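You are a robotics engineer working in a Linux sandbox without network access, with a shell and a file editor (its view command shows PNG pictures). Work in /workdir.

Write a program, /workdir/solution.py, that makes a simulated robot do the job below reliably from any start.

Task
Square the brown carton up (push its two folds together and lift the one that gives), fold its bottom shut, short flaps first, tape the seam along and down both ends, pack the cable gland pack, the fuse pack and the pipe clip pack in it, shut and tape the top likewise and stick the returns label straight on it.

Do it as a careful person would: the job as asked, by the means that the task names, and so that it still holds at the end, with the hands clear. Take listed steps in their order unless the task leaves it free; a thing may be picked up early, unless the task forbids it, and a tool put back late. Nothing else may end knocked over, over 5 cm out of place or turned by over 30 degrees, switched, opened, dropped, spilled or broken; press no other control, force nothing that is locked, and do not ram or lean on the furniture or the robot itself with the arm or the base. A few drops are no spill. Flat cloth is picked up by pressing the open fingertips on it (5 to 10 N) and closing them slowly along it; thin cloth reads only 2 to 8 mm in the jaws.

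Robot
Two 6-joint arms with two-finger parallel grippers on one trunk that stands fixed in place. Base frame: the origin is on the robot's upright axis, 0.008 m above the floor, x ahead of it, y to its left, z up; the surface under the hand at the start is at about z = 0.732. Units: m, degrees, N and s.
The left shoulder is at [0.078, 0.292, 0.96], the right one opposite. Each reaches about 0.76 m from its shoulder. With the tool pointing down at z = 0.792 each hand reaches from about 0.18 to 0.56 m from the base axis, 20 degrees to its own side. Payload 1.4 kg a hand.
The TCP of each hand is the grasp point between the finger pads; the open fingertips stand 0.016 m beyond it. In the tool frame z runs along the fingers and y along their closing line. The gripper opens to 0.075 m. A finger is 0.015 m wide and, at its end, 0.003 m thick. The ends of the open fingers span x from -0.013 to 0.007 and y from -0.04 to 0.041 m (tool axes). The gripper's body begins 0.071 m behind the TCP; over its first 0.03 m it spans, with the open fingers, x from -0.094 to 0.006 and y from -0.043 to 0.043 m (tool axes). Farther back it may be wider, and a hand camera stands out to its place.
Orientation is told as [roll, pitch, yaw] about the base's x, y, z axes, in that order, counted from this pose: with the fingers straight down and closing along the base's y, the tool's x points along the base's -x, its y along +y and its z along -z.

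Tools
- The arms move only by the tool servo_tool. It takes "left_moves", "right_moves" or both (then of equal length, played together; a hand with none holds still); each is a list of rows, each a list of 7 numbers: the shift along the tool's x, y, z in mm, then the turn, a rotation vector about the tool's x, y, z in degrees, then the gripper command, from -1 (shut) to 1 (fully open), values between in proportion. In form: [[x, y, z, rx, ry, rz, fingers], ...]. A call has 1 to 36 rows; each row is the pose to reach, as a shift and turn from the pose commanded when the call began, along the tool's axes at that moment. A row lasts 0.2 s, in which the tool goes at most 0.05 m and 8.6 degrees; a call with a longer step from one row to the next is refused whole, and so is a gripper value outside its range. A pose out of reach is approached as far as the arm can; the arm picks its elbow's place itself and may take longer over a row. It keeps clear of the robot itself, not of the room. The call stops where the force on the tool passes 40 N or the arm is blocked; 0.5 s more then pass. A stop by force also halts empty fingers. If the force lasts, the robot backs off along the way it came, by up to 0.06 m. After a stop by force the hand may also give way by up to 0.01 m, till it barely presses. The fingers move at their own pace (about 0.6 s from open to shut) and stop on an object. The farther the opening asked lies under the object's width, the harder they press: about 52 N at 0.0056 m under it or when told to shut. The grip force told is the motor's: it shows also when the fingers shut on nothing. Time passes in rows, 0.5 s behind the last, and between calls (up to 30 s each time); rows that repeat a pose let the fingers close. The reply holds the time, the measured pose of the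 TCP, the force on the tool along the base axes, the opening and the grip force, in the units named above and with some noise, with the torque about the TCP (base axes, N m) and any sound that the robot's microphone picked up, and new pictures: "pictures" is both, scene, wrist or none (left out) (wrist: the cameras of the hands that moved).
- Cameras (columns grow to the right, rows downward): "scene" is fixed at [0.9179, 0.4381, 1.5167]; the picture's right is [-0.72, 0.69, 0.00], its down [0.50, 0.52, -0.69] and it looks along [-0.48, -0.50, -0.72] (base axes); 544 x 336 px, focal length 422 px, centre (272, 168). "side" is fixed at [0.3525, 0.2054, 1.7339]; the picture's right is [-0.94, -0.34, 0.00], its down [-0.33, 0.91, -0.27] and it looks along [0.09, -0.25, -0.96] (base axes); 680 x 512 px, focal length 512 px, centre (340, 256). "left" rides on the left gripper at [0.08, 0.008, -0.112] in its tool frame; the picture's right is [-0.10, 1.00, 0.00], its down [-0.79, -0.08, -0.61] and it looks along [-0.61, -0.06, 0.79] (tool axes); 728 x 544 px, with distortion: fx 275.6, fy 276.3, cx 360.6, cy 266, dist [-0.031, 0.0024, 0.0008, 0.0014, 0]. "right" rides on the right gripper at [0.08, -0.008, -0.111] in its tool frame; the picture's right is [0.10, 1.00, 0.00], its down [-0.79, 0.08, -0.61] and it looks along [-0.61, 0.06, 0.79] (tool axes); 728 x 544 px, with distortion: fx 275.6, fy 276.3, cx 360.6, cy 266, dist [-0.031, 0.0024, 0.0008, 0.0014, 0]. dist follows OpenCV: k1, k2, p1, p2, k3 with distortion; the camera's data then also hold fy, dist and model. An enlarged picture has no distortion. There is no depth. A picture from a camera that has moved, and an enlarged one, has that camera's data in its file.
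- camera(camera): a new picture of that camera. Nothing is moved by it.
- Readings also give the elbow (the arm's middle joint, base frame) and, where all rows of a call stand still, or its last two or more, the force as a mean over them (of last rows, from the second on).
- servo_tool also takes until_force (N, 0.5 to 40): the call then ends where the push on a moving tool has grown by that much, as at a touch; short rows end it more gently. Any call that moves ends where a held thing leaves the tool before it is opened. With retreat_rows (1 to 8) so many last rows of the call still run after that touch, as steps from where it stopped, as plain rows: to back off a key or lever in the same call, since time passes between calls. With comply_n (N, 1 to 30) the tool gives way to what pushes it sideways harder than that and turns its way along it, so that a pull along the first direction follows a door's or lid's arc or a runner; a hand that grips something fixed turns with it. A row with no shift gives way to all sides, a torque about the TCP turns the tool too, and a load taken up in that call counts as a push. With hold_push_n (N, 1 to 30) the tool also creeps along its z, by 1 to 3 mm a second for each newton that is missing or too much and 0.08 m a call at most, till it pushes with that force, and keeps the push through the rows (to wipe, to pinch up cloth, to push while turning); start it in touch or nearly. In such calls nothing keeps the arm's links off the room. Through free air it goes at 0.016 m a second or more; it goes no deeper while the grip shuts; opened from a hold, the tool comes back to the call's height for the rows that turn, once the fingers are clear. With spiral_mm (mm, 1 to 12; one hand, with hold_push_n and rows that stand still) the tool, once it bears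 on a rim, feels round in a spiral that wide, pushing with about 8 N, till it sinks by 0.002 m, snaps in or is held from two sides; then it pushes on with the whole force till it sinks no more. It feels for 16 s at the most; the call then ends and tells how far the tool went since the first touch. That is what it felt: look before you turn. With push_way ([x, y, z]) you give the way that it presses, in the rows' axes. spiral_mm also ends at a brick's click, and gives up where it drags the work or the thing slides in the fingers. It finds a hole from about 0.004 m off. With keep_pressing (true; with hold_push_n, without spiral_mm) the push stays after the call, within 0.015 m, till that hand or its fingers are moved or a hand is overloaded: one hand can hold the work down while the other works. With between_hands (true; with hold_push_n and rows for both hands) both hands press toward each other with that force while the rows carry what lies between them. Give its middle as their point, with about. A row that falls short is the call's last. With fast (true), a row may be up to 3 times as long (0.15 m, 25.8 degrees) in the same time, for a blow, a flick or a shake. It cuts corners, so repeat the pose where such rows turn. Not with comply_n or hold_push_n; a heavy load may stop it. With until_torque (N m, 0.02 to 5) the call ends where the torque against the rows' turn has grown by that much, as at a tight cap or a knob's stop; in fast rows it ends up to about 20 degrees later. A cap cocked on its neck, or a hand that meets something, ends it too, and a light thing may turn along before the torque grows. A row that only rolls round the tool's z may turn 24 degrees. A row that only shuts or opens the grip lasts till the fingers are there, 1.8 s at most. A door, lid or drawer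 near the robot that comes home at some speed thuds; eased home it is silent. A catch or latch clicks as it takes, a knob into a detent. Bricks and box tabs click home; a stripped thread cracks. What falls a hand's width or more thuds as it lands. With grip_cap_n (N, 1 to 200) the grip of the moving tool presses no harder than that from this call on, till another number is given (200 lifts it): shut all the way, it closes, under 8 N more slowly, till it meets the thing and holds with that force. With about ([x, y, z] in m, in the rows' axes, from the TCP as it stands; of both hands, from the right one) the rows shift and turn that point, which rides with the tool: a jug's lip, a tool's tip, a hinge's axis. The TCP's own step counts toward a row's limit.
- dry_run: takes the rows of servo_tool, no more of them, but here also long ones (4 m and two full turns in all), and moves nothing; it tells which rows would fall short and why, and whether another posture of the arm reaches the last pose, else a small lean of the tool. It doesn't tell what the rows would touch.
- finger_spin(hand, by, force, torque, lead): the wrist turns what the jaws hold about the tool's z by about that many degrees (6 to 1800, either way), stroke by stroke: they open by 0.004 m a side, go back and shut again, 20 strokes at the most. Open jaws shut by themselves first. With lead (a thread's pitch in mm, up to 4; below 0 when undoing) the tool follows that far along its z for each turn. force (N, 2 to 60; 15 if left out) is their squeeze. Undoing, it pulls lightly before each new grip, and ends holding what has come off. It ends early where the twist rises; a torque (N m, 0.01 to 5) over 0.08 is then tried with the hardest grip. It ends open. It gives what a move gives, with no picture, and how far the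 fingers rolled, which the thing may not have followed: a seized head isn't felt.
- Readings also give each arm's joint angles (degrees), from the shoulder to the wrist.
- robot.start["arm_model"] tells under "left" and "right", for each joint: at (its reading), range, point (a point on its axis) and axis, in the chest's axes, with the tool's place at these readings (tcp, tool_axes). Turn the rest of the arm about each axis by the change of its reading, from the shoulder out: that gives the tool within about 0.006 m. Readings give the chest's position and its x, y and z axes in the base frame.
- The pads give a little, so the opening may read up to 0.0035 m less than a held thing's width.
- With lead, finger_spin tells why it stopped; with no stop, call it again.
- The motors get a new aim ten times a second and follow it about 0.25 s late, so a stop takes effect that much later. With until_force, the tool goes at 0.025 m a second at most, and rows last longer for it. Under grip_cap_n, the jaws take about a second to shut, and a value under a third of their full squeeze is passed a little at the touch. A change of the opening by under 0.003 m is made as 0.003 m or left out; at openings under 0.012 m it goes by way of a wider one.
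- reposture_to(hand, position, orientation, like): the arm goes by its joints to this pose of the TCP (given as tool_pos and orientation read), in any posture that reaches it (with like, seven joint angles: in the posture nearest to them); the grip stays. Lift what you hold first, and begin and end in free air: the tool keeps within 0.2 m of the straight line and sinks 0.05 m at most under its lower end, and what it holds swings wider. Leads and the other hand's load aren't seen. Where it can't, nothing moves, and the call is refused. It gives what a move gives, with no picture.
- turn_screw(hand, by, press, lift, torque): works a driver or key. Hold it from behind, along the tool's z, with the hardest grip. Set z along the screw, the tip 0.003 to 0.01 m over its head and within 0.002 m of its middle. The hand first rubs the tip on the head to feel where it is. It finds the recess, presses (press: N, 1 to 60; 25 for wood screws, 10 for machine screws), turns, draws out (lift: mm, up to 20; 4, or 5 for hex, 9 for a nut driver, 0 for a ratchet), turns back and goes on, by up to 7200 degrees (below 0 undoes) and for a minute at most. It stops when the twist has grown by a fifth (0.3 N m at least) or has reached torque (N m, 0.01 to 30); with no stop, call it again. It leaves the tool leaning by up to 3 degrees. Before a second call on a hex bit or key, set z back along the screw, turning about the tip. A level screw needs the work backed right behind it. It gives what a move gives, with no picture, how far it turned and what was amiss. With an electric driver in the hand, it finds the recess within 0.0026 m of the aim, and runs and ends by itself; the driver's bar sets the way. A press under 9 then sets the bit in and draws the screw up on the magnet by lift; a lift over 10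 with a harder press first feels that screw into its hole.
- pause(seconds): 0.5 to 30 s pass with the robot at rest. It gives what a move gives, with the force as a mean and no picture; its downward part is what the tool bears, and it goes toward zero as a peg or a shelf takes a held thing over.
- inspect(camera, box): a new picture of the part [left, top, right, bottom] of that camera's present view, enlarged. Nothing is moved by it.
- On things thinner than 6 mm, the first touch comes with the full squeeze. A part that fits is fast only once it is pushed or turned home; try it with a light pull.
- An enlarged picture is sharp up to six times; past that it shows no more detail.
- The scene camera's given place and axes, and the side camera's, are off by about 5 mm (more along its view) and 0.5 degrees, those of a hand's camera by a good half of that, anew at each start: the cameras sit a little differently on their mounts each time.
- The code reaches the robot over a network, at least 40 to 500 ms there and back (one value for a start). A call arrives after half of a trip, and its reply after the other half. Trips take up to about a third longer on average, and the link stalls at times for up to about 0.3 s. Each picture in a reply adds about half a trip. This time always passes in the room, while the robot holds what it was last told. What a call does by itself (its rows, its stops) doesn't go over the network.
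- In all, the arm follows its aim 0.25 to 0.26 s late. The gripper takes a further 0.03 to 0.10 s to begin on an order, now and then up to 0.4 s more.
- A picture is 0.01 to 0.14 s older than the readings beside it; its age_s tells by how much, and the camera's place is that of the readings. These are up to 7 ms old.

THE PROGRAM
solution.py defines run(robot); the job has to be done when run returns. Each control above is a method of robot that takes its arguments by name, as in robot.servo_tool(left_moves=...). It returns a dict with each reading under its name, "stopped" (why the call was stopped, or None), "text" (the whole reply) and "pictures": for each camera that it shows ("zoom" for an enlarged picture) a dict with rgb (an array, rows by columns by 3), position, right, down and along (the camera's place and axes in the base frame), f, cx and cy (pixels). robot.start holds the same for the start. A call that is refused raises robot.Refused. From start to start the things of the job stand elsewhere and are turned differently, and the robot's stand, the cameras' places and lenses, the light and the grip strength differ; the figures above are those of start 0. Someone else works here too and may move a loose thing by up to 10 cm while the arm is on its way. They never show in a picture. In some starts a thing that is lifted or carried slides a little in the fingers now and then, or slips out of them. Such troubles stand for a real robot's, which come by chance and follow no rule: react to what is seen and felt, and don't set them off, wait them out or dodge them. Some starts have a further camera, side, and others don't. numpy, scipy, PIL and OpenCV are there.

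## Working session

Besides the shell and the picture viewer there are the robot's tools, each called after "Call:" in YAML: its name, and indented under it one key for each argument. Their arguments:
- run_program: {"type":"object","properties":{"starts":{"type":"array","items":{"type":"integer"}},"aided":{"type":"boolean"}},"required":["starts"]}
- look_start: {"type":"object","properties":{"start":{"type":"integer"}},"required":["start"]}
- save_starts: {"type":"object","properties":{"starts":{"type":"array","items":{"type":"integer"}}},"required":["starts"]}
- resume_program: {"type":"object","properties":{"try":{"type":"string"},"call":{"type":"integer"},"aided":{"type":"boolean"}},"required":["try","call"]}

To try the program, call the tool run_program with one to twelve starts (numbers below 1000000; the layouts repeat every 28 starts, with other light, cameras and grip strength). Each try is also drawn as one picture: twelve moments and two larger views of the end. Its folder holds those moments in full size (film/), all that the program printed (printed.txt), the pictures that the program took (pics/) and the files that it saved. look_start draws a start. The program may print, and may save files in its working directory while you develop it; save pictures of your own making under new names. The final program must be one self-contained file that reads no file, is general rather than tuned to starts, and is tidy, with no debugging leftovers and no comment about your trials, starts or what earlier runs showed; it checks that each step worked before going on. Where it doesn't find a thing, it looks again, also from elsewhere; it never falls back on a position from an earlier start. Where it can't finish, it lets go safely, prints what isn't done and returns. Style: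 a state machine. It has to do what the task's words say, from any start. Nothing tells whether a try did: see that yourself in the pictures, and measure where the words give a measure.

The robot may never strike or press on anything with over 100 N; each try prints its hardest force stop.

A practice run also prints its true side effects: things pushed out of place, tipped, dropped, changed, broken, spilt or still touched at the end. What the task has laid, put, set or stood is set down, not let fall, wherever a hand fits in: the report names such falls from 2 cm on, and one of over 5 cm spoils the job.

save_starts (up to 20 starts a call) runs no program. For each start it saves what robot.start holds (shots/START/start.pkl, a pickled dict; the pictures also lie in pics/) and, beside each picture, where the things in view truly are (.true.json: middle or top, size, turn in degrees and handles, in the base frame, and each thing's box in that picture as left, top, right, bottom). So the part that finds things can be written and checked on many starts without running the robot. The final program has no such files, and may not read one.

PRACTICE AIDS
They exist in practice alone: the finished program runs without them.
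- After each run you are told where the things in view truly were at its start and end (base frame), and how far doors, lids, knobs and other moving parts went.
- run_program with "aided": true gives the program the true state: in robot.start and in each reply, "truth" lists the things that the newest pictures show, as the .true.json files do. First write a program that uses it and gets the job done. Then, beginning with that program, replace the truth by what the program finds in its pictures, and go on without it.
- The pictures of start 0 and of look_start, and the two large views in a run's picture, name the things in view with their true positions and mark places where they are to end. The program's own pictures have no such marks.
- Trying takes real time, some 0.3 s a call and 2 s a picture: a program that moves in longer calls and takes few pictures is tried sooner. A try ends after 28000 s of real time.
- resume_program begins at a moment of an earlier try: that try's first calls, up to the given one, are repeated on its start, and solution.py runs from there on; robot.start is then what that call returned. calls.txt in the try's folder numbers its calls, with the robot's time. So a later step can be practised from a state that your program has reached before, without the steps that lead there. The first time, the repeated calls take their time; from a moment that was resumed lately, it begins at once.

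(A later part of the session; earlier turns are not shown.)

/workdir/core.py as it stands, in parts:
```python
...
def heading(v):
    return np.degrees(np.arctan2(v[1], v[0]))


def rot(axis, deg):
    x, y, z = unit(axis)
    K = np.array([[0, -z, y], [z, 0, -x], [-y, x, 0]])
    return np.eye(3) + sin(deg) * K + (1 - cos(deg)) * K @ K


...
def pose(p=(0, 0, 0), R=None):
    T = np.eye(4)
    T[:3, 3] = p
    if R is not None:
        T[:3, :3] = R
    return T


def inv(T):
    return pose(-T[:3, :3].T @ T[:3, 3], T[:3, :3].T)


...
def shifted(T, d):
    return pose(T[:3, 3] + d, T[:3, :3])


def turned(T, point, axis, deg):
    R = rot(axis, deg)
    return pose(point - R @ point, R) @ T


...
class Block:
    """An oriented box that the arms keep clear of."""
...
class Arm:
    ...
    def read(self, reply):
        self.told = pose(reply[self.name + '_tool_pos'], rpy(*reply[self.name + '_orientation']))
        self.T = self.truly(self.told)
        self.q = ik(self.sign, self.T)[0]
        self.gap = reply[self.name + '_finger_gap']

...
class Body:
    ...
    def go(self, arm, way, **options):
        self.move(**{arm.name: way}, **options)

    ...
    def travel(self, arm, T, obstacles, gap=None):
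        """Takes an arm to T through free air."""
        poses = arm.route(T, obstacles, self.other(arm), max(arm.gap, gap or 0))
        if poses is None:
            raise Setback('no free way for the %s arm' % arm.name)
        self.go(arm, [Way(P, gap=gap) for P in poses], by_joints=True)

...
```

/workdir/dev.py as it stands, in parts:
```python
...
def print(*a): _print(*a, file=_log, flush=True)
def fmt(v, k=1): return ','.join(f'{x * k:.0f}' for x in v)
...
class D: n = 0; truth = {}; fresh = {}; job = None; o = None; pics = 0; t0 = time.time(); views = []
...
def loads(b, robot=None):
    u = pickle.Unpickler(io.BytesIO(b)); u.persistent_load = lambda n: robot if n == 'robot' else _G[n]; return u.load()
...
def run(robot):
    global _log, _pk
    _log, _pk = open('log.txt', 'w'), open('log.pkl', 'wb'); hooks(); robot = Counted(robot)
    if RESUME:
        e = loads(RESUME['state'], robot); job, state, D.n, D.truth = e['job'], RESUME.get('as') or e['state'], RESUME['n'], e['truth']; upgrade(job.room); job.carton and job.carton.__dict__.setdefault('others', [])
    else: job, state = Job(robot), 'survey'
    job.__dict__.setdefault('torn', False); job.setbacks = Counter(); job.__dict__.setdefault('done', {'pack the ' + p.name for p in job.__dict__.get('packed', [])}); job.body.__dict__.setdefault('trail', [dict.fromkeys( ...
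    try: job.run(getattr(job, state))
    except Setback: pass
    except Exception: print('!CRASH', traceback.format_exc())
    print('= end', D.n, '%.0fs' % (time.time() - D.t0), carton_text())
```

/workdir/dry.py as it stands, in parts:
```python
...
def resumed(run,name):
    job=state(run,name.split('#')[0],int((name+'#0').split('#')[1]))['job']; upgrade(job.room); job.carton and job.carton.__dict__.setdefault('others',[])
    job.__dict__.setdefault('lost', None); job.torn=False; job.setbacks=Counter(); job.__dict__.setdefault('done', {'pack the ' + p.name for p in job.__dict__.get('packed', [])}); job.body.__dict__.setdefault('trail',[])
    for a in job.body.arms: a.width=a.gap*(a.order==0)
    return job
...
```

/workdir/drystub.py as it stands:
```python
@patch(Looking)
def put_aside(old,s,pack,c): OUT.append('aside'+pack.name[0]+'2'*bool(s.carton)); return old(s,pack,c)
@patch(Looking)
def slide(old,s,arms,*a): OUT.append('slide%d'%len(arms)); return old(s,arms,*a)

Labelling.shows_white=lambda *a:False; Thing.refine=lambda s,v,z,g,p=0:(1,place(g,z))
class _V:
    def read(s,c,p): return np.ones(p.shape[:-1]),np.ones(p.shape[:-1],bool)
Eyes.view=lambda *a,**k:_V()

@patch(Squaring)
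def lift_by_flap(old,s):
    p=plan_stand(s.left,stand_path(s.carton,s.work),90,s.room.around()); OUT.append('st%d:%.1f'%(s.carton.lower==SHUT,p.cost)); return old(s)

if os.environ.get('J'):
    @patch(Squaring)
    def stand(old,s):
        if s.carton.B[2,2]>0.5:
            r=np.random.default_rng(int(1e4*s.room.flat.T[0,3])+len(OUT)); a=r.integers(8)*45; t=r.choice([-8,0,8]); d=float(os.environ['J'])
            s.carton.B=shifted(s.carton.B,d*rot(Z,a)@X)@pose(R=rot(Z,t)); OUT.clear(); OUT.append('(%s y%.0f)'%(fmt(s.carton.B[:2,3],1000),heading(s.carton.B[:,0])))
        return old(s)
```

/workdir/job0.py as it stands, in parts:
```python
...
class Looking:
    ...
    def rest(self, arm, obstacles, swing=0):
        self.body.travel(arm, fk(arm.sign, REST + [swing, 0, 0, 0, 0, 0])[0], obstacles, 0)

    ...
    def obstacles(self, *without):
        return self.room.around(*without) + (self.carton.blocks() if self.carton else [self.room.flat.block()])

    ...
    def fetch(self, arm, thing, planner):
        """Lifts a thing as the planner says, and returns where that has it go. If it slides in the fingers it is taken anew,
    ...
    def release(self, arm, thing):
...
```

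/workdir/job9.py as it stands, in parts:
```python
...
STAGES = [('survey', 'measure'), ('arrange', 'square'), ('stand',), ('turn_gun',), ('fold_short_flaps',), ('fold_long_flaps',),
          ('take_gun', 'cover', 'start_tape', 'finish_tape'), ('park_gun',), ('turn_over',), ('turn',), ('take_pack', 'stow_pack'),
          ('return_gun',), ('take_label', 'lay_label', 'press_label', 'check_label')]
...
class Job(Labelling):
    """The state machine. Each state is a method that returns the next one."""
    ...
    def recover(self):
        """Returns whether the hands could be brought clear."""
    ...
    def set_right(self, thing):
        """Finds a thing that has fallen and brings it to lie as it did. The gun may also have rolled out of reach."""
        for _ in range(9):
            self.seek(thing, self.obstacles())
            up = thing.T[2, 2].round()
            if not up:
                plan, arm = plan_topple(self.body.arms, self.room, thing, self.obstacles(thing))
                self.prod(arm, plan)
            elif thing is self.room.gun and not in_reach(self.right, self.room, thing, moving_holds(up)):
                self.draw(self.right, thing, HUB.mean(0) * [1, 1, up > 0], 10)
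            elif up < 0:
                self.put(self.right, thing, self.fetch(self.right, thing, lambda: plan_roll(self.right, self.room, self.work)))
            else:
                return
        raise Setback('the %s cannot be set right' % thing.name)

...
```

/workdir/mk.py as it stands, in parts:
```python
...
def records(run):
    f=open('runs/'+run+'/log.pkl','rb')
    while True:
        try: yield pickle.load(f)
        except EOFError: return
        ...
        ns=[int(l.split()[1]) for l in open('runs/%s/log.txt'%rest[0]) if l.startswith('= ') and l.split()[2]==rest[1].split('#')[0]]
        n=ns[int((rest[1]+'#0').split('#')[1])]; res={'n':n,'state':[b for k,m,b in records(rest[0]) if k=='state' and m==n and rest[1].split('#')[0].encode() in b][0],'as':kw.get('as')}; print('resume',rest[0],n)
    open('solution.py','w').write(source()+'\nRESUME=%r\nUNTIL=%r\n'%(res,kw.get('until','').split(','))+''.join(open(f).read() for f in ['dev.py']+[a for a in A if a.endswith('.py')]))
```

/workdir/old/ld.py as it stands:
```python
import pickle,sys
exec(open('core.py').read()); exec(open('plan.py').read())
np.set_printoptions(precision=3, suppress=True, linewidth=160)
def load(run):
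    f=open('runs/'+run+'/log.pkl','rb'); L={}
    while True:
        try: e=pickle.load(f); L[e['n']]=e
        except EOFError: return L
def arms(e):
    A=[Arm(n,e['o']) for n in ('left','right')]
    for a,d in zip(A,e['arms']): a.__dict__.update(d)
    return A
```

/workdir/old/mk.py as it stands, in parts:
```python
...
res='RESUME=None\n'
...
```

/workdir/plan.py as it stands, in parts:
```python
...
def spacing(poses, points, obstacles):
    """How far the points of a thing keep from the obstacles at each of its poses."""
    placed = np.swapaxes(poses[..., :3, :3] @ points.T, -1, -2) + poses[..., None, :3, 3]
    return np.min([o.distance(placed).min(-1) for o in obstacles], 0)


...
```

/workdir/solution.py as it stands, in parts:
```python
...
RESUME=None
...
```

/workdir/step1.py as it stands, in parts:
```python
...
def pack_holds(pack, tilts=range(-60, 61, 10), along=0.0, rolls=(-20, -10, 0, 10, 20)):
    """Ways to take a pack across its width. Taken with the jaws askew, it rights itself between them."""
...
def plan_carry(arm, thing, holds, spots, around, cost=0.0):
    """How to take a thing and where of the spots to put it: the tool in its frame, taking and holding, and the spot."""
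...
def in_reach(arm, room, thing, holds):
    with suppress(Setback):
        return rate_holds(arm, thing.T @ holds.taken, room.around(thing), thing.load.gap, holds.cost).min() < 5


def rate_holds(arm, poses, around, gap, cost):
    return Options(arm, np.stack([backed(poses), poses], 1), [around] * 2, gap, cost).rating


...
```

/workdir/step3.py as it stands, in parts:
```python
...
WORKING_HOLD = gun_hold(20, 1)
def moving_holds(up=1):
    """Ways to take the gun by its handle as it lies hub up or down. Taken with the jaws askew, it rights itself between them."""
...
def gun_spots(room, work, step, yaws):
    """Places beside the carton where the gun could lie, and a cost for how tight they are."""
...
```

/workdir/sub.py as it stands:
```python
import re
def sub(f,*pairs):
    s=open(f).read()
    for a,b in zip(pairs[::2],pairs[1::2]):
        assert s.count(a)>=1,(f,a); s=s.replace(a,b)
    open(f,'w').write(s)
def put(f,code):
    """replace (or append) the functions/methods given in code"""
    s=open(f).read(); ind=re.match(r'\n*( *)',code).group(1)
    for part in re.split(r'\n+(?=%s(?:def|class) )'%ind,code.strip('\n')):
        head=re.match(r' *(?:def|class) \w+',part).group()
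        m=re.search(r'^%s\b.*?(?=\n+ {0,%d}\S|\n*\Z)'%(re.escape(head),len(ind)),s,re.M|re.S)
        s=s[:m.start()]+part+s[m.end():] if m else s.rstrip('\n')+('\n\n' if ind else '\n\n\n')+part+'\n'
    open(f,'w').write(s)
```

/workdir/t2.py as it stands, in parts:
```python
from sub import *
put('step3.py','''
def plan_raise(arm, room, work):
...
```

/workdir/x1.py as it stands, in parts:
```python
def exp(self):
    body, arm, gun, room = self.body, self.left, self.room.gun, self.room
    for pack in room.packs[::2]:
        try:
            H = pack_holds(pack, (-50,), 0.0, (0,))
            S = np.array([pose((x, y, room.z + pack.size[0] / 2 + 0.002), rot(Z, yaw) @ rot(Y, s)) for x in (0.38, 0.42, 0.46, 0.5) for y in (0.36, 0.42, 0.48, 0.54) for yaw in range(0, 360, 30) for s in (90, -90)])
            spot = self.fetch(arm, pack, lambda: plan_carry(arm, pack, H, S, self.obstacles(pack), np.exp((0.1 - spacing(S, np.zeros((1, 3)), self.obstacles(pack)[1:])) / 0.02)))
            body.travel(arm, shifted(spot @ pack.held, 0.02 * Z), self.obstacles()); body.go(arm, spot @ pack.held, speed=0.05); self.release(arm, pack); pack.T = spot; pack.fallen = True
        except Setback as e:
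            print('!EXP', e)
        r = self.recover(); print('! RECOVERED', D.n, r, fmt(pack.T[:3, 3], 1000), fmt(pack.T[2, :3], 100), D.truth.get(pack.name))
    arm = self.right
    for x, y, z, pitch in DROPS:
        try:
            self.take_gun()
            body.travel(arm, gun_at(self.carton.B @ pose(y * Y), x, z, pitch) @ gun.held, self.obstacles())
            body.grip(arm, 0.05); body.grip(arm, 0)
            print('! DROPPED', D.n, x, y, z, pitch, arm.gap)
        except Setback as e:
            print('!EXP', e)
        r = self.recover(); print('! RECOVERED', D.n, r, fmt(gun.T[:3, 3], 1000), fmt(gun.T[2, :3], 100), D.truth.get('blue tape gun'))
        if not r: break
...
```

```bash
cd /workdir && cat step1.py
```

```text
# ---------------------------------------------------------------- taking things up and putting them down

Holds = namedtuple('Holds', 'taken held cost')


def backed(poses, by=0.06):
    return poses @ pose(-by * Z)


def way_out(arm, by=0.06):
    """A pose back along the fingers, or more upward where the arm's limits are in the way."""
    poses = np.array([shifted(arm.goal, by * unit(up * Z - arm.goal[:3, 2])) for up in (0, 0.5, 1, 2, 4)])
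    return poses[np.minimum(arm.leeway(poses), 2).argmax()]


def pack_holds(pack, tilts=range(-60, 61, 10), along=0.0, rolls=(-20, -10, 0, 10, 20)):
    """Ways to take a pack across its width. Taken with the jaws askew, it rights itself between them."""
    ways = [(yaw, tilt, roll) for yaw in (0, 180) for tilt in tilts for roll in rolls]
    tip = max(0.006, pack.size[2] - 0.024) * Z
    held = np.array([at(tip + along * cos(yaw) * X, rot(Z, yaw) @ rot(Y, tilt) @ DOWN)[0] for yaw, tilt, _ in ways])
    taken = np.array([shifted(turned(T, tip, X, roll), max(0, 0.04 * sin(abs(roll)) + 0.003 - tip[2]) * Z)
                      for T, (_, _, roll) in zip(held, ways)])
    return Holds(taken, held, np.array([(tilt / 50) ** 2 + (roll / 400 / pack.size[2]) ** 2 for _, tilt, roll in ways]))


def plan_carry(arm, thing, holds, spots, around, cost=0.0):
    """How to take a thing and where of the spots to put it: the tool in its frame, taking and holding, and the spot."""
    gap = thing.load.gap
    taking = rate_holds(arm, thing.T @ holds.taken, around, gap, holds.cost)
    good = np.flatnonzero(taking < taking.min() + 2.5)
    putting = rate_holds(arm, (spots[:, None] @ holds.held[good]).reshape(-1, 4, 4), around, gap,
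                         np.add.outer(cost + np.zeros(len(spots)), taking[good]).ravel())
    spot, k = divmod(putting.argmin(), len(good))
    return holds.taken[good[k]], holds.held[good[k]], spots[spot]


def plan_aside(arm, packer, room, pack, work, claimed, around):
    """A plan for an arm to put a pack clear of the claimed space, where it is easy to take for packing."""
    spots = places(np.arange(0.2, 0.74, 0.02), np.arange(-0.06, 0.66 if arm is packer else 0.1, 0.02), range(-75, 76, 15), room.z)
    outline = grid((-0.05, -0.04), (0.05, 0.04), 0.02, 0.01).reshape(-1, 3)
    free = np.minimum(spacing(spots, outline, around[1:] + claimed), room.inset(spots[:, :3, 3]) - 0.05)
    good = free > 0.008
    holds, later = pack_holds(pack, (-40, -50, -60), rolls=[0]), room.around(pack) + [Block(work, (0.23, 0.16, 0.36))] * (arm is packer)
    cost = rate_holds(packer, (spots[good][:, None] @ holds.held[:3]).reshape(-1, 4, 4), later, OPEN,
                      np.add.outer(2 * np.exp(-free[good] / 0.02), [0, 0.4, 2]).ravel()).reshape(-1, 3).min(1)
    best = np.argsort(cost)[:min(120, np.isfinite(cost).sum())]
    spots = np.concatenate([spots[good][best] @ pose(R=rot(Z, turn)) for turn in (0, 180)])
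    return plan_carry(arm, pack, pack_holds(pack), spots, around, np.tile(cost[best], 2))


# ---------------------------------------------------------------- squaring the carton and standing it up

LYING, SQUEEZE = pose((-0.02, 0, 0.079), rot(X, 90)), 7


def at_folds(corner, roll=0.0, foot=0.035, off=0.0, slants=(0, 0), gap=0.011):
    """The two tools at the folds of the opening carton, in the frame of the flat one. The carton is opened by
    `corner` and rolled about its lowest hinge, which lies at `foot`. While it is flat the trailing fingers stand
    on the table, which puts the leading ones at the height of the folds."""
    hinge = np.array([foot, 0, BOARD])
    folds = hinge + LENGTH * (sin(roll) * Z - cos(roll) * X), hinge + WIDTH * (cos(corner - roll) * X + sin(corner - roll) * Z)
    across, notched = unit(folds[1] - folds[0]), ramp(corner, 20, 70)
    left = rot(Z, slants[0] / 3) @ rot(X, slants[0]) @ rot(Y, -np.interp(corner, [30, 70, 140], [20, 35, 48]))
    right = rot(X, slants[1]) @ rot(Y, np.interp(corner, [0, 70, 140], [25, 50, 58]))
    return (at(folds[0] - (0.003 + off) * across, left @ aim(-Z, x=-Y), TIP + [0.005, -0.003, 0])[0],
            at(folds[1] + (0.002 - 0.006 * notched + off) * across, right @ aim(-Z, x=-Y), TIP + [0.005, (0.003 + gap / 2) * (1 - notched), 0])[0])


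def overfolded(corner):
    """The roll that keeps the folds level while the carton is folded past square, and where its foot is then."""
    return corner, 0.6 * max(0, corner - 70), np.interp(corner, [70, 140], [0.035, 0.06])


def stand_path(carton, work):
    """The carton on its way to stand at the work place, with its seam level. Hanging by its flap it droops, so
    it is turned a little past upright."""
    B, path = carton.B, []
    turn = wrap(heading(work[:, 0]) - heading(B[:, 0]))
    roll = heading((B[:3, :3].T @ rot(Z, -turn) @ work[:3, 1])[1:])
    for t, past, lift in ((0, 0, 0), (0.25, 0, 0.015), (0.5, 0, 0.025), (0.8, 0, 0.025), (1, 6, 0.02), (1, 3.5, 0)):
        R = rot(Z, turn * t) @ B[:3, :3] @ rot(X, roll * t - past)
        foot = min(R[2] @ (0, y, z) for y in (-0.079, 0.079) for z in carton.ends())
        path.append(pose((*blend(B, work, t)[:2, 3], work[2, 3] + lift - foot), R))


def plan_stand(arm, path, corner, around):
    """The tool holds the upper long flap along the path. It comes at it a little from above."""
    ways, choices = [], np.array([(slant, dip) for slant in range(-60, 1, 10) for dip in (12, 20)])
    for slant, dip in choices:
        poses = path @ flap_frame(pose(), 1, 0, corner) @ pose((0, 0.075 * cos(corner), 0.057), rot(X, slant) @ aim(-Z, x=Y))
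        poses[0] = turned(poses[0], poses[0, :3, 3], path[0, :3, 0], -dip)
        ways.append([shifted(poses[0], 0.05 * path[0, :3, 2]), *poses, backed(poses[-1], 0.07)])
    return Options(arm, ways, [around] * len(ways[0]), 0.05, (choices[:, 0] / 50) ** 2 + (choices[:, 1] - 12) / 6).best()


def overreach(spots):
    """How much farther places are from the left shoulder than suits its hand."""
    return np.linalg.norm(spots[..., :2, 3] - [0.078, 0.292], axis=-1) - 0.585


def plan_place(room):
    """Where the carton is best stood to be worked on: clear of the table's edge, and within the left hand's reach."""
    spots = places(np.arange(0.38, 0.55, 0.005), np.arange(-0.2, -0.02, 0.005), (-42, -44, -46), room.z)
    off = (spots[:, :2, 3] - [0.435, -0.09]) / [0.03, 0.04]
    cost = dot(off, off) + ((heading(spots[:, :, 0].T) - np.interp(spots[:, 0, 3], [0.45, 0.51], [-46, -42])) / 2) ** 2
    outline = rim(0.228, 0.158, 0.03)
    for thing, wanted in ((room.leaflet, 0.06), (room.label, 0.08)):
        cost += np.exp((wanted - spacing(spots, outline, [thing.block()])) / 0.02)
    cost += np.exp((0.135 - room.inset(spots[:, :3, 3])) / 0.015)
    return spots[(cost + np.exp(overreach(spots) / 0.005)).argmin()]


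def rate_squaring(arms, spots, around):
    """For each place of the flat carton, the cost of squaring it there and the slants of the two tools."""
    slants = np.arange(0, 31, 10)
    stages = np.array([[at_folds(*stage, slants=(slant, slant)) for stage in
                        ((2, 0, 0.035, 0.012), (70,), overfolded(135), (85, 0, 0.09, 0.03))] for slant in slants])
    costs = np.array([Options(arm, (spots[:, None, None] @ stages[:, :, k]).reshape(-1, 4, 4, 4), [around[1:]] * 4, 0.015,
                              np.tile((slants / 22) ** 2, len(spots)), 5000, False).rating.reshape(len(spots), -1)
                      for k, arm in enumerate(arms)])
    return costs.min(2).sum(0), slants[costs.argmin(2)].T


def plan_layout(arms, room, work):
    """The path along which the flat carton is slid to where it can be squared and stood up (one pose if it lies
    there), and the points of the table that all this claims."""
    F, around = room.flat.T, room.around(*room.packs)
    things = [thing.block() for thing in (room.leaflet, room.label, room.gun)]
    outline, overhang = rim(0.374, 0.253, 0.01), [Block(room.label.T, (0.076, 0.114, 1))]
    claim = np.vstack([outline, rim(0.5, 0.08, 0.01)])
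    spots = places(work[0, 3] + np.arange(-0.08, 0.07, 0.02), np.arange(-0.24, 0.05, 0.02), range(-110, -59, 10), room.z)
    free = np.minimum(spacing(spots, outline, things), spacing(spots, outline, overhang))
    spots = np.array([F, *spots[(free > 0.02) & (room.inset(spots[:, :3, 3]) > 0.12)]])
    cost = rate_squaring(arms, spots, around)[0] + [2 * (T != F).any() + np.dot(apart(T, F), [5, 0.02]) for T in spots]
    cost += 1.5 * sum(spacing(spots, claim, [pack.block()]) < 0.015 for pack in room.packs)
    least, best = min(0.012, spacing(F, outline, things) - 0.002), (np.inf,)
    for k in np.argsort(cost):
        if cost[k] >= best[0]:
            break
        stand = stand_path(Carton(spots[k] @ LYING), work)
        slides = [np.array([shifted(blend(F, spots[k], t), -swerve * np.sqrt(4 * t * (1 - t)) * room.edge[:3, 0])
                            for t in np.linspace(0, 1, 7 if k else 1)]) for swerve in (0, 0.03, 0.06)]
        slides = [path for path in slides if spacing(path, outline, things).min() > least]
        with suppress(Setback):
            total = (cost[k] + plan_stand(arms[0], stand, 90, around).cost
                     + np.exp((0.012 - spacing(stand, cuboid((0.25, 0.158, 0.253)), around[1:])) / 0.008).sum())
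            if slides and total < best[0]:
                points = [app(T, outline) for T in slides[0]] + [app(spots[k], claim), app(work, grid((-0.2, -0.12), (0.2, 0.12), 0.04, 0.01))]
                best = total, slides[0], np.vstack([p.reshape(-1, 3) for p in points])
    if len(best) == 1:
        raise Setback('there is no room to square the carton')
    return best[1:]


def plan_slide(arms, path, choices, obstacles):
    """Each arm has a choice of points to press on, the best one first."""
    R, off = gripping(-Z, 61)
    options = [Options(arm, np.concatenate([at([app(T, point) for T in path] + [app(path[0], point + 0.03 * Z)], R) for point in points]),
                       [obstacles] * (len(path) + 1), 0, np.add.outer(range(len(points)), 2 * off).ravel())
               for arm, points in zip(arms, choices)]
    return [plan._replace(poses=plan.poses[:-1]) for plan in (together(*options) if len(arms) == 2 else [options[0].best()])]


def plan_lift(arms, carton, there, pivot, high, around):
    """Two fingertips on the end walls are an axle. It turns the carton just off the table, then goes up, and comes down
    forward so that a hanging edge does not dig in. Returns the axle's path and the arms' plans."""
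    first, last = (pose(app(T, pivot), rot(Z, heading(T[:, 0]))) for T in (carton.B, there))
    low, before = first[2, 3] + 0.003, last @ pose(-0.5 * (high - last[2, 3]) * Y)
    path = [first] * 2 + [shifted(T, (z - T[2, 3]) * Z) for T, z in ((first, low), (before, low), (before, high))] + [last] * 2
    swing = [blend(inv(first) @ carton.B @ pose(pivot), inv(last) @ there @ pose(pivot), t) @ inv(pose(pivot)) for t in np.linspace(0, 1, 5)]
    scenes = [around + [block for B in swing[:1 if k < 4 else 5] for block in carton.at(T @ B).blocks()] for k, T in enumerate(path)]
    options = []
    for arm, contact in zip(arms, (TIP, TIP + 0.008 * X)):
        R, off = gripping(arm.sign * (first + last)[:3, 0], 68)
        poses = at([app(T, -arm.sign * (0.115 + gap) * X) for T, gap in zip(path, (0.025, 0, 0, 0, 0, 0, 0.025))], R, contact)
        free = arm.leeway(arm.pressing(poses[:, 1:-1], arm.sign * SQUEEZE * first[:3, 0])).min(1)
        options.append(Options(arm, poses, scenes, 0, 2 * off + 3 * np.exp(-free.clip(-20) / 3)))
    return path, together(*options)


def plan_shove(arms, carton, there, around):
    """One fingertip pushes low on a wall, so that the carton slides and turns toward a pose. Returns the plan and the arm."""
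    B, found = carton.B, []
    up, half = B[2, :3].round(), np.array([0.114, 0.079, 0.05])
    wanted = np.r_[(there - B)[:2, 3], 0.3 * np.radians(wrap(heading(there[:, 0]) - heading(B[:, 0])))]
    for out, along, arm in product([out for out in (X, -X, Y, -Y) if not out @ up], (-0.8, 0, 0.8), arms):
        lever, push = B[:3, :3] @ (half * (out + along * cross(up, out))), -B[:3, :3] @ out
        spin = cross(lever, push)[2] / (0.1 ** 2 + lever @ lever)
        motion = np.r_[(push - spin * cross(Z, lever))[:2], 0.3 * spin]
        length = min(0.05, wanted @ motion / (motion @ motion))
        if length > 0.005:
            R, off = gripping(push, 61)
            poses = at([B[:3, 3] + lever - 0.04 * Z + d * push for d in (-0.025, length)], R)
            with suppress(Setback):
                cost = 2 * off + 200 * np.linalg.norm(wanted - length * motion)
                found.append((Options(arm, poses, [around + carton.blocks(), around], 0, cost).best(), arm))
    if not found:
        raise Setback('the carton is out of reach')
    return min(found, key=lambda way: way[0].cost)


def plan_topple(arms, room, thing, around):
    """A fingertip pushes over a thing that stands on edge: the gun onto its plate, a pack onto either face.
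    Returns the plan and the arm."""
    thick, found = thing.size[2], []
    middle = app(thing.T, [*thing.pieces[0].mean(0)[:2], thick / 2])
    for side, arm in product([-1] if thing is room.gun else [-1, 1], arms):
        push = side * thing.T[:3, 2]
        landing, (R, off) = middle + 0.06 * push, leaning(push, 112)
        tight = np.exp((0.04 - min(room.inset(landing), *(o.distance(landing) for o in around[1:]))) / 0.02)
        poses = at([middle + (middle[2] - room.z - 0.011) * Z + (d - thick / 2) * push for d in (-0.025, 0.008 + 0.9 * thick)], R)
        with suppress(Setback):
            found.append((Options(arm, poses, [around + [thing.block()], around], 0, 2 * off + tight).best(), arm))
    if not found:
        raise Setback('the %s is out of reach' % thing.name)
    return min(found, key=lambda way: way[0].cost)


def in_reach(arm, room, thing, holds):
    with suppress(Setback):
        return rate_holds(arm, thing.T @ holds.taken, room.around(thing), thing.load.gap, holds.cost).min() < 5


def rate_holds(arm, poses, around, gap, cost):
    return Options(arm, np.stack([backed(poses), poses], 1), [around] * 2, gap, cost).rating


def plan_draw(arm, room, thing, obstacles):
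    """A straight path that brings a thing nearer to an arm."""
    home = np.array([0.35, 0.3, room.z] if arm.sign > 0 else [0.42, -0.45, thing.T[2, 3]]) - thing.T[:3, 3]
    paths = np.array([[shifted(thing.T, t * rot(Z, turn) @ unit(home)) for t in np.linspace(0, length, 6)]
                      for turn in range(-60, 61, 10) for length in (0.06, 0.1, 0.14, 0.18)])
    ends = paths[:, -1, :3, 3]
    free = np.minimum(spacing(paths[:, 1:], rim(*thing.size[:2], 0) + thing.middle, obstacles).min(1), room.inset(ends) - 0.05)
    return paths[(np.linalg.norm(ends - thing.T[:3, 3] - home, axis=1) + 0.1 * np.exp(-free / 0.01)).argmin()]
```

```bash
cd /workdir && cat > /tmp/h.py <<'E'
import sys; sys.argv=sys.argv[:1]; exec(open('dry.py').read())
job=resumed('124_start78','take_gun')
if isinstance(job,tuple): job=job[0]
room=job.room; gun=room.gun; arm=job.right
gun.T=pose((0.483,-0.482,0.787),rot(Z,169)@rot(X,180))
H=moving_holds(-1)
around=room.around(gun)+[Block(job.work,(0.3,0.2,0.5))]
taking=rate_holds(arm,gun.T@H.taken,around,0.05,H.cost)
grips = ([(tilt, -1, 0) for tilt in range(10, 61, 10)] + [(tilt, 1, 0) for tilt in range(-30, 61, 10)])
ways = [(*grip, roll) for grip in grips for roll in (-28, -16, -8, 0, 8, 16, 28)]
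for k in np.argsort(taking)[:25]: print(ways[k],round(taking[k],2))
for yaws in (range(90,171,10),range(180,271,10),range(-90,81,10)):
  spots, cost, around = gun_spots(room, job.work, 0.03, yaws)
  on_edge = shifted(turned(pose(), rot(Z, 22) @ (0.061 * Y), rot(Z, 22) @ X, -100), 0.01 * Z)
  for k in range(3,len(ways),7):
    try:
        r=rate_holds(arm,spots@on_edge@H.held[k],around,0.05,cost); j=r.argmin(); print(yaws,ways[k],np.isfinite(r).sum(),round(r.min(),2),spots[j][:2,3],round(heading(spots[j][:,0])))
    except Setback as e: pass
E
python3 /tmp/h.py; cat dry.py | head -60
```

```text
(-30, 1, 0, 0) 4.29
(-30, 1, 0, 8) 4.93
(-30, 1, 0, -8) 4.98
(-30, 1, 0, 16) 6.86
(-30, 1, 0, -16) 7.06
(-20, 1, 0, 16) 7.71
(-30, 1, 0, 28) 12.15
(-20, 1, 0, 28) 12.23
(-30, 1, 0, -28) 13.63
(10, -1, 0, -28) inf
(10, -1, 0, -8) inf
(10, -1, 0, -16) inf
(10, -1, 0, 8) inf
(10, -1, 0, 16) inf
(10, -1, 0, 28) inf
(10, -1, 0, 0) inf
(30, -1, 0, -8) inf
(30, -1, 0, 0) inf
(30, -1, 0, 8) inf
(30, -1, 0, 16) inf
(30, -1, 0, 28) inf
(40, -1, 0, -28) inf
(40, -1, 0, -16) inf
(20, -1, 0, -28) inf
(20, -1, 0, -16) inf
range(90, 171, 10) (10, -1, 0, 0) 127 3.49 [ 0.5  -0.59] 170
range(180, 271, 10) (10, -1, 0, 0) 252 3.16 [ 0.56 -0.5 ] -160
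range(-90, 81, 10) (10, -1, 0, 0) 183 3.33 [ 0.59 -0.53] -70
"""dry.py RUN state [as] | dry.py L[,L..]|all [dz] : run the job with perfect arms and eyes"""
import os; os.environ['OMP_NUM_THREADS']='1'
exec(open('ld.py').read())
OUT=[]
def play(s,rows,options):
    for a in rows[0]:
        a.T=a.told=a.goal; a.command=rows[-1][a][0]; a.q=ik(a.sign,a.T)[0]
        a.gap=max(a.order,getattr(a,'width',0))
        if a.order>0.011: a.width=0; a.gap=a.order
        l=leeway(a.sign,np.array([r[a][0] for r in rows])).min()
        if l<0.01: OUT.append('reach(%s %s %.0f)'%([f for f in traceback.extract_stack() if f.name not in ('play','move','go')][-1].name,a.name[0],l))
    s.heard='rip'+' snap'*(traceback.extract_stack()[-4].name=='finish_tape' and traceback.extract_stack()[-3].name=='go'); return True
Body.play=play; Body.wait=lambda s,t:None
def grip(s,arm,gap,cap=200):
    f=sys._getframe(1).f_locals; arm.order=gap
    arm.width=(f['load'].width if 'load' in f else 0.004) if gap==0 else 0; arm.gap=max(gap,arm.width); return arm.gap
Body.grip=grip
Eyes.view=lambda *a,**k:None; Eyes.close_ups=lambda *a:[]; Looking.glances=lambda *a:[]
Carton.find=Thing.find=lambda *a,**k:True; Thing.find_hold=lambda s,*a:a[2]
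if os.path.exists('drystub.py'): exec(open('drystub.py').read())
def go(job,name,until=()):
    OUT.clear(); st=getattr(job,name); t=time.time()
    try:
        while st and st.__name__ not in until: name=st.__name__; st=st()
        r='ok'
    except Setback as e: r='SETBACK %s %s'%(e,'>'.join(dict.fromkeys(f.name for f in traceback.extract_tb(e.__traceback__)[2:] if f.name[0] not in '<_')))
    return '%s %s %.0fs %s'%(name,r,time.time()-t,' '.join(dict.fromkeys(OUT)))
def fresh(L,dz=0):
    class R: start=pickle.load(open(glob.glob('shots/*/start.pkl')[0],'rb'))
    job=Job(R); job.room=room=upgrade(loads(open('lay.pkl','rb').read())[L]); dz=0.737+dz-room.z; room.z+=dz
    for t in [room.flat,room.gun,room.label,room.leaflet]+room.packs: t.T=shifted(t.T,dz*Z)
    for a in job.body.arms: a.goal=a.T=a.told=a.command=fk(a.sign,REST)[0]; a.q=REST
    return job
def resumed(run,name):
    job=state(run,name.split('#')[0],int((name+'#0').split('#')[1]))['job']; upgrade(job.room); job.carton and job.carton.__dict__.setdefault('others',[])
    job.__dict__.setdefault('lost', None); job.torn=False; job.setbacks=Counter(); job.__dict__.setdefault('done', {'pack the ' + p.name for p in job.__dict__.get('packed', [])}); job.body.__dict__.setdefault('trail',[])
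    for a in job.body.arms: a.width=a.gap*(a.order==0)
    return job
def one(a):
    try: return '%d %s'%(a[0],go(fresh(*a),'arrange'))
    except Exception: return '%d %s'%(a[0],str([(f.name,f.lineno) for f in traceback.extract_tb(sys.exc_info()[2])][-2:])+repr(sys.exc_info()[1]))
if __name__=='__main__' and len(sys.argv)>1:
    A=sys.argv[1:]
    if '_' in A[0]:
        print(go(resumed(*A[:2]),A[-1].split('#')[0]))
    else:
        import multiprocessing as mp
        with mp.Pool() as p: print('\n'.join(p.map(one,[(L,float((A+[0])[1])) for L in (sorted(loads(open('lay.pkl','rb').read())) if A[0]=='all' else map(int,A[0].split(',')))],1)))
```

```bash
cd /workdir && cat > /tmp/h.py <<'E'
import sys; sys.argv=sys.argv[:1]; exec(open('dry.py').read())
job=resumed('124_start78','take_gun')
room=job.room; gun=room.gun; arm=job.right
H=moving_holds(-1)
grips = ([(tilt, -1, 0) for tilt in range(10, 61, 10)] + [(tilt, 1, 0) for tilt in range(-30, 61, 10)])
ways = [(*grip, roll) for grip in grips for roll in (-28, -16, -8, 0, 8, 16, 28)]
def plan_roll(arm, room, work):
    spots, cost, around = gun_spots(room, work, 0.04, range(0, 360, 20))
    cost += np.exp(((spots @ WORKING_HOLD)[:, 0, 3] - 0.5) / 0.05)
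    on_edge = shifted(turned(pose(), rot(Z, -51) @ (0.059 * Y), rot(Z, -51) @ X, -95), 0.005 * Z)
    best = np.argsort(cost)[:400]
    return plan_carry(arm, room.gun, moving_holds(-1), spots[best] @ on_edge, around, cost[best]), on_edge
for x,y in ((0.483,-0.482),(0.4,-0.45),(0.55,-0.4)):
  out=[]
  for yaw in range(0,360,30):
    gun.T=pose((x,y,0.787),rot(Z,yaw)@rot(X,180))
    if not in_reach(arm,room,gun,H): out.append('%d far'%yaw); continue
    try:
        (t,h,s),oe=plan_roll(arm,room,job.work); k=np.abs(H.taken-t).sum((1,2)).argmin(); S=s@inv(oe)
        out.append('%d %s>%s y%.0f'%(yaw,ways[k][:2]+ways[k][3:],fmt(S[:2,3],100),heading(S[:,0])))
    except Setback as e: out.append('%d %s'%(yaw,e))
  print(x,y,'; '.join(out))
E
python3 /tmp/h.py
```

```text
0.483 -0.482 0 (20, -1, 0)>50,-44 y20; 30 (20, -1, 0)>50,-44 y20; 60 (20, -1, 0)>50,-44 y20; 90 (0, 1, -8)>50,-56 y-20; 120 (-20, 1, 0)>58,-60 y-60; 150 the right arm cannot reach; 180 (-20, 1, 8)>58,-60 y-60; 210 (-10, 1, 8)>54,-60 y-20; 240 (10, -1, 0)>50,-40 y20; 270 (10, -1, -8)>50,-40 y20; 300 (20, -1, 0)>50,-44 y20; 330 (20, -1, 0)>50,-44 y20
0.4 -0.45 0 (10, -1, 16)>50,-40 y20; 30 (20, -1, 0)>50,-44 y20; 60 (10, -1, 0)>50,-40 y20; 90 (10, 1, 0)>46,-52 y-60; 120 (0, 1, 0)>50,-56 y-20; 150 (-10, 1, 0)>54,-60 y-20; 180 (-10, 1, 0)>54,-60 y-20; 210 (0, 1, 0)>50,-56 y-20; 240 (10, -1, 0)>50,-40 y20; 270 (10, -1, 16)>50,-40 y20; 300 (20, -1, 0)>50,-44 y20; 330 (10, -1, 0)>50,-40 y20
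0.55 -0.4 0 (20, -1, 0)>50,-44 y20; 30 (20, -1, 0)>50,-44 y20; 60 (20, -1, 0)>50,-44 y20; 90 (10, -1, 0)>50,-40 y20; 120 (-20, 1, -8)>58,-60 y-60; 150 far; 180 far; 210 far; 240 far; 270 (-20, 1, 0)>58,-60 y-60; 300 the right arm has no room; 330 (20, -1, 8)>50,-44 y20
```

```bash
cd /workdir && python3 - <<'E'
from sub import *
s=open('step3.py').read(); i=s.index('def plan_roll')
open('step3.py','w').write(s[:i]+'''def plan_roll(arm, room, work):
    """A plan to turn the gun from its hub onto its roll and roller, with room to be pushed over from there."""
    spots, cost, around = gun_spots(room, work, 0.04, range(-80, 41, 20))
    cost += np.exp(((spots @ WORKING_HOLD)[:, 0, 3] - 0.5) / 0.05)
    on_edge = shifted(turned(pose(), rot(Z, -51) @ (0.059 * Y), rot(Z, -51) @ X, -92), 0.004 * Z)
    best = np.argsort(cost)[:300]
    return plan_carry(arm, room.gun, moving_holds(-1), spots[best] @ on_edge, around, cost[best])
''')
sub('step1.py','def in_reach(arm, room, thing, holds):','def in_reach(arm, room, thing, holds, worst=5):','holds.cost).min() < 5','holds.cost).min() < worst')
sub('job9.py','moving_holds(up)):','moving_holds(up), 4 + up):')
sub('mk.py',"; print('resume',rest[0],n)","""; print('resume',rest[0],n)
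        if 'at' in kw: res['n']=int(kw['at']); res['arms']=[b for k,m,b in records(rest[0]) if k=='move' and m<=res['n']][-1]""")
sub('dev.py',"    else: job, state = Job(robot), 'survey'","""    else: job, state = Job(robot), 'survey'
    if RESUME and 'arms' in RESUME:
        for a, b in zip(job.body.arms, loads(RESUME['arms'], robot)['arms']): a.__dict__.update(b.__dict__)""")
open('x1.py','w').write('''def exp(self):
    body, arm, gun, room = self.body, self.left, self.room.gun, self.room
    gun.T, gun.fallen = pose((0.483, -0.482, 0.787), rot(Z, 169) @ rot(X, 180)), True
    r = self.recover(); print('! RECOVERED', D.n, r, fmt(gun.T[:3, 3], 1000), fmt(gun.T[2, :3], 100), D.truth.get('blue tape gun'))
    for pack in room.packs[1:]:
        try:
            H = pack_holds(pack, (-50, -60, 50, 60), 0.0, (0,))
            S = np.array([pose((x, y, room.z + pack.size[0] / 2 + 0.002), rot(Z, yaw) @ rot(Y, s)) for x in (0.38, 0.42, 0.46, 0.5) for y in (0.36, 0.42, 0.48, 0.54) for yaw in range(0, 360, 30) for s in (90, -90)])
            spot = self.fetch(arm, pack, lambda: plan_carry(arm, pack, H, S, self.obstacles(pack), np.exp((0.1 - spacing(S, np.zeros((1, 3)), self.obstacles(pack)[1:])) / 0.02)))
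            body.travel(arm, shifted(spot @ pack.held, 0.02 * Z), self.obstacles()); body.go(arm, spot @ pack.held, speed=0.05); self.release(arm, pack); pack.T = spot; pack.fallen = True
        except Setback as e:
            print('!EXP', e)
        r = self.recover(); print('! RECOVERED', D.n, r, fmt(pack.T[:3, 3], 1000), fmt(pack.T[2, :3], 100), D.truth.get(pack.name))
Job.exp = exp
STAGES.append(('exp',))
''')
E
./lg 131_78 215 245; python3 mk.py 131_start78 exp at=346 x1.py; ./lg 131_78 342 349
```

```text
= 215 exp 1s wall 88 bbf=52 fbf=53 lbf=89 rbf=89 @433,-84,865 y-43 t90
!EXP the left arm has no room
  216 come_away l 442,-7,978 e -4,-4,-3 F 2,2,4 g 0 | r 381,-120,979 e -0,-1,-2 F -1,-0,1 g 0
  217 retrace l 442,-7,978 e -4,-4,-3 F 2,2,4 g 0 | r 381,-120,979 e -0,-1,-2 F -1,-0,1 g 0
  218 travel l 304,298,1027 e -3,-2,5 F 1,1,-6 g 0
  219 travel r 307,-300,1020 e -0,-0,-2 F -0,-0,3 g 0
! RECOVERED 219 True 328,224,740 0,0,100 {'name': 'cable gland pack', 'centre': [0.334, 0.222, 0.758], 'size': [0.1, 0.054, 0.04], 'yaw': -67.0, 'tilt': 0, 'foo
  220 travel l 383,199,784 e -2,6,-0 F 2,-1,-1 g 75
~ 225 fuse pack False 4 share 0.49 False ('437,199,748', -172.0)
  226 travel l 349,200,883 e -3,1,1 F 0,-0,-1 g 5
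~ 227 fuse pack True 1 share 0.82 ('433,203', 8) ('437,199,748', -172.0)
  228 travel l 392,203,776 e -3,6,-2 F 1,-1,-1 g 75
  229 settle l 396,198,778 e 1,1,1 F 2,-1,-2 g 75
  230 fetch l 434,204,747 e 1,1,2 F 4,-1,-5 g 75
  231 settle l 433,203,746 e 1,0,0 F 5,-1,-6 g 75
  232 grip l 436,202,747 e 3,-1,1 F 3,-1,-3 g 53
!STOP 233 stopped in row 2 (left hand): the held thing left the tool; the commanded pose is now the measured one
!EXP an arm has met something
  235 come_away l 440,202,773 e 1,1,1 F -0,-0,-0 g 0 | r 306,-301,1021 e -1,-1,-1 F -0,-0,2 g 0
  236 travel r 306,-301,1021 e -1,-1,-1 F -0,-0,2 g 0
  237 retrace l 439,200,769 e 1,-1,1 F 1,0,-1 g 0
  238 retrace l 449,199,763 e 16,-4,17 F -0,-0,-3 g 0
  239 retrace l 433,205,747 e 0,3,1 F 1,-0,-2 g 75
  240 retrace l 433,205,747 e 0,3,1 F 1,-0,-2 g 75
  241 retrace l 392,199,776 e -3,2,-1 F -2,0,2 g 75
  242 retrace l 392,199,776 e -3,2,-1 F -2,0,2 g 75
  243 travel l 307,299,1023 e -1,-1,1 F -0,0,2 g 0
! RECOVERED 243 True 433,203,740 0,0,100 {'name': 'fuse pack', 'centre': [0.437, 0.199, 0.748], 'size': [0.078, 0.054, 0.02], 'yaw': -172.0, 'tilt': 0, 'foot_to
resume 131_start78 215
~ 342 tape gun True 3 share 0.30 ('643,-563', 167) ('677,-576,766', 168.0) 0,0,-100 176
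  343 travel r 646,-557,819 e -0,-3,2 F 1,-0,-1 g 0
  344 slide r 644,-556,789 e -2,-2,3 F 2,-0,-12 g 0
  345 slide r 482,-469,788 e -3,4,1 F -5,2,-11 g 0
  346 slide r 482,-468,828 e -1,1,1 F -1,-0,1 g 0
  347 travel r 455,-444,892 e -0,-4,4 F 2,0,-3 g 0
~ 348 tape gun False 1 share 0.30 False ('524,-490,767', 169.0) 0,0,-100 180
  349 travel r 325,-489,1017 e 1,-0,2 F -3,-0,2 g 0
```

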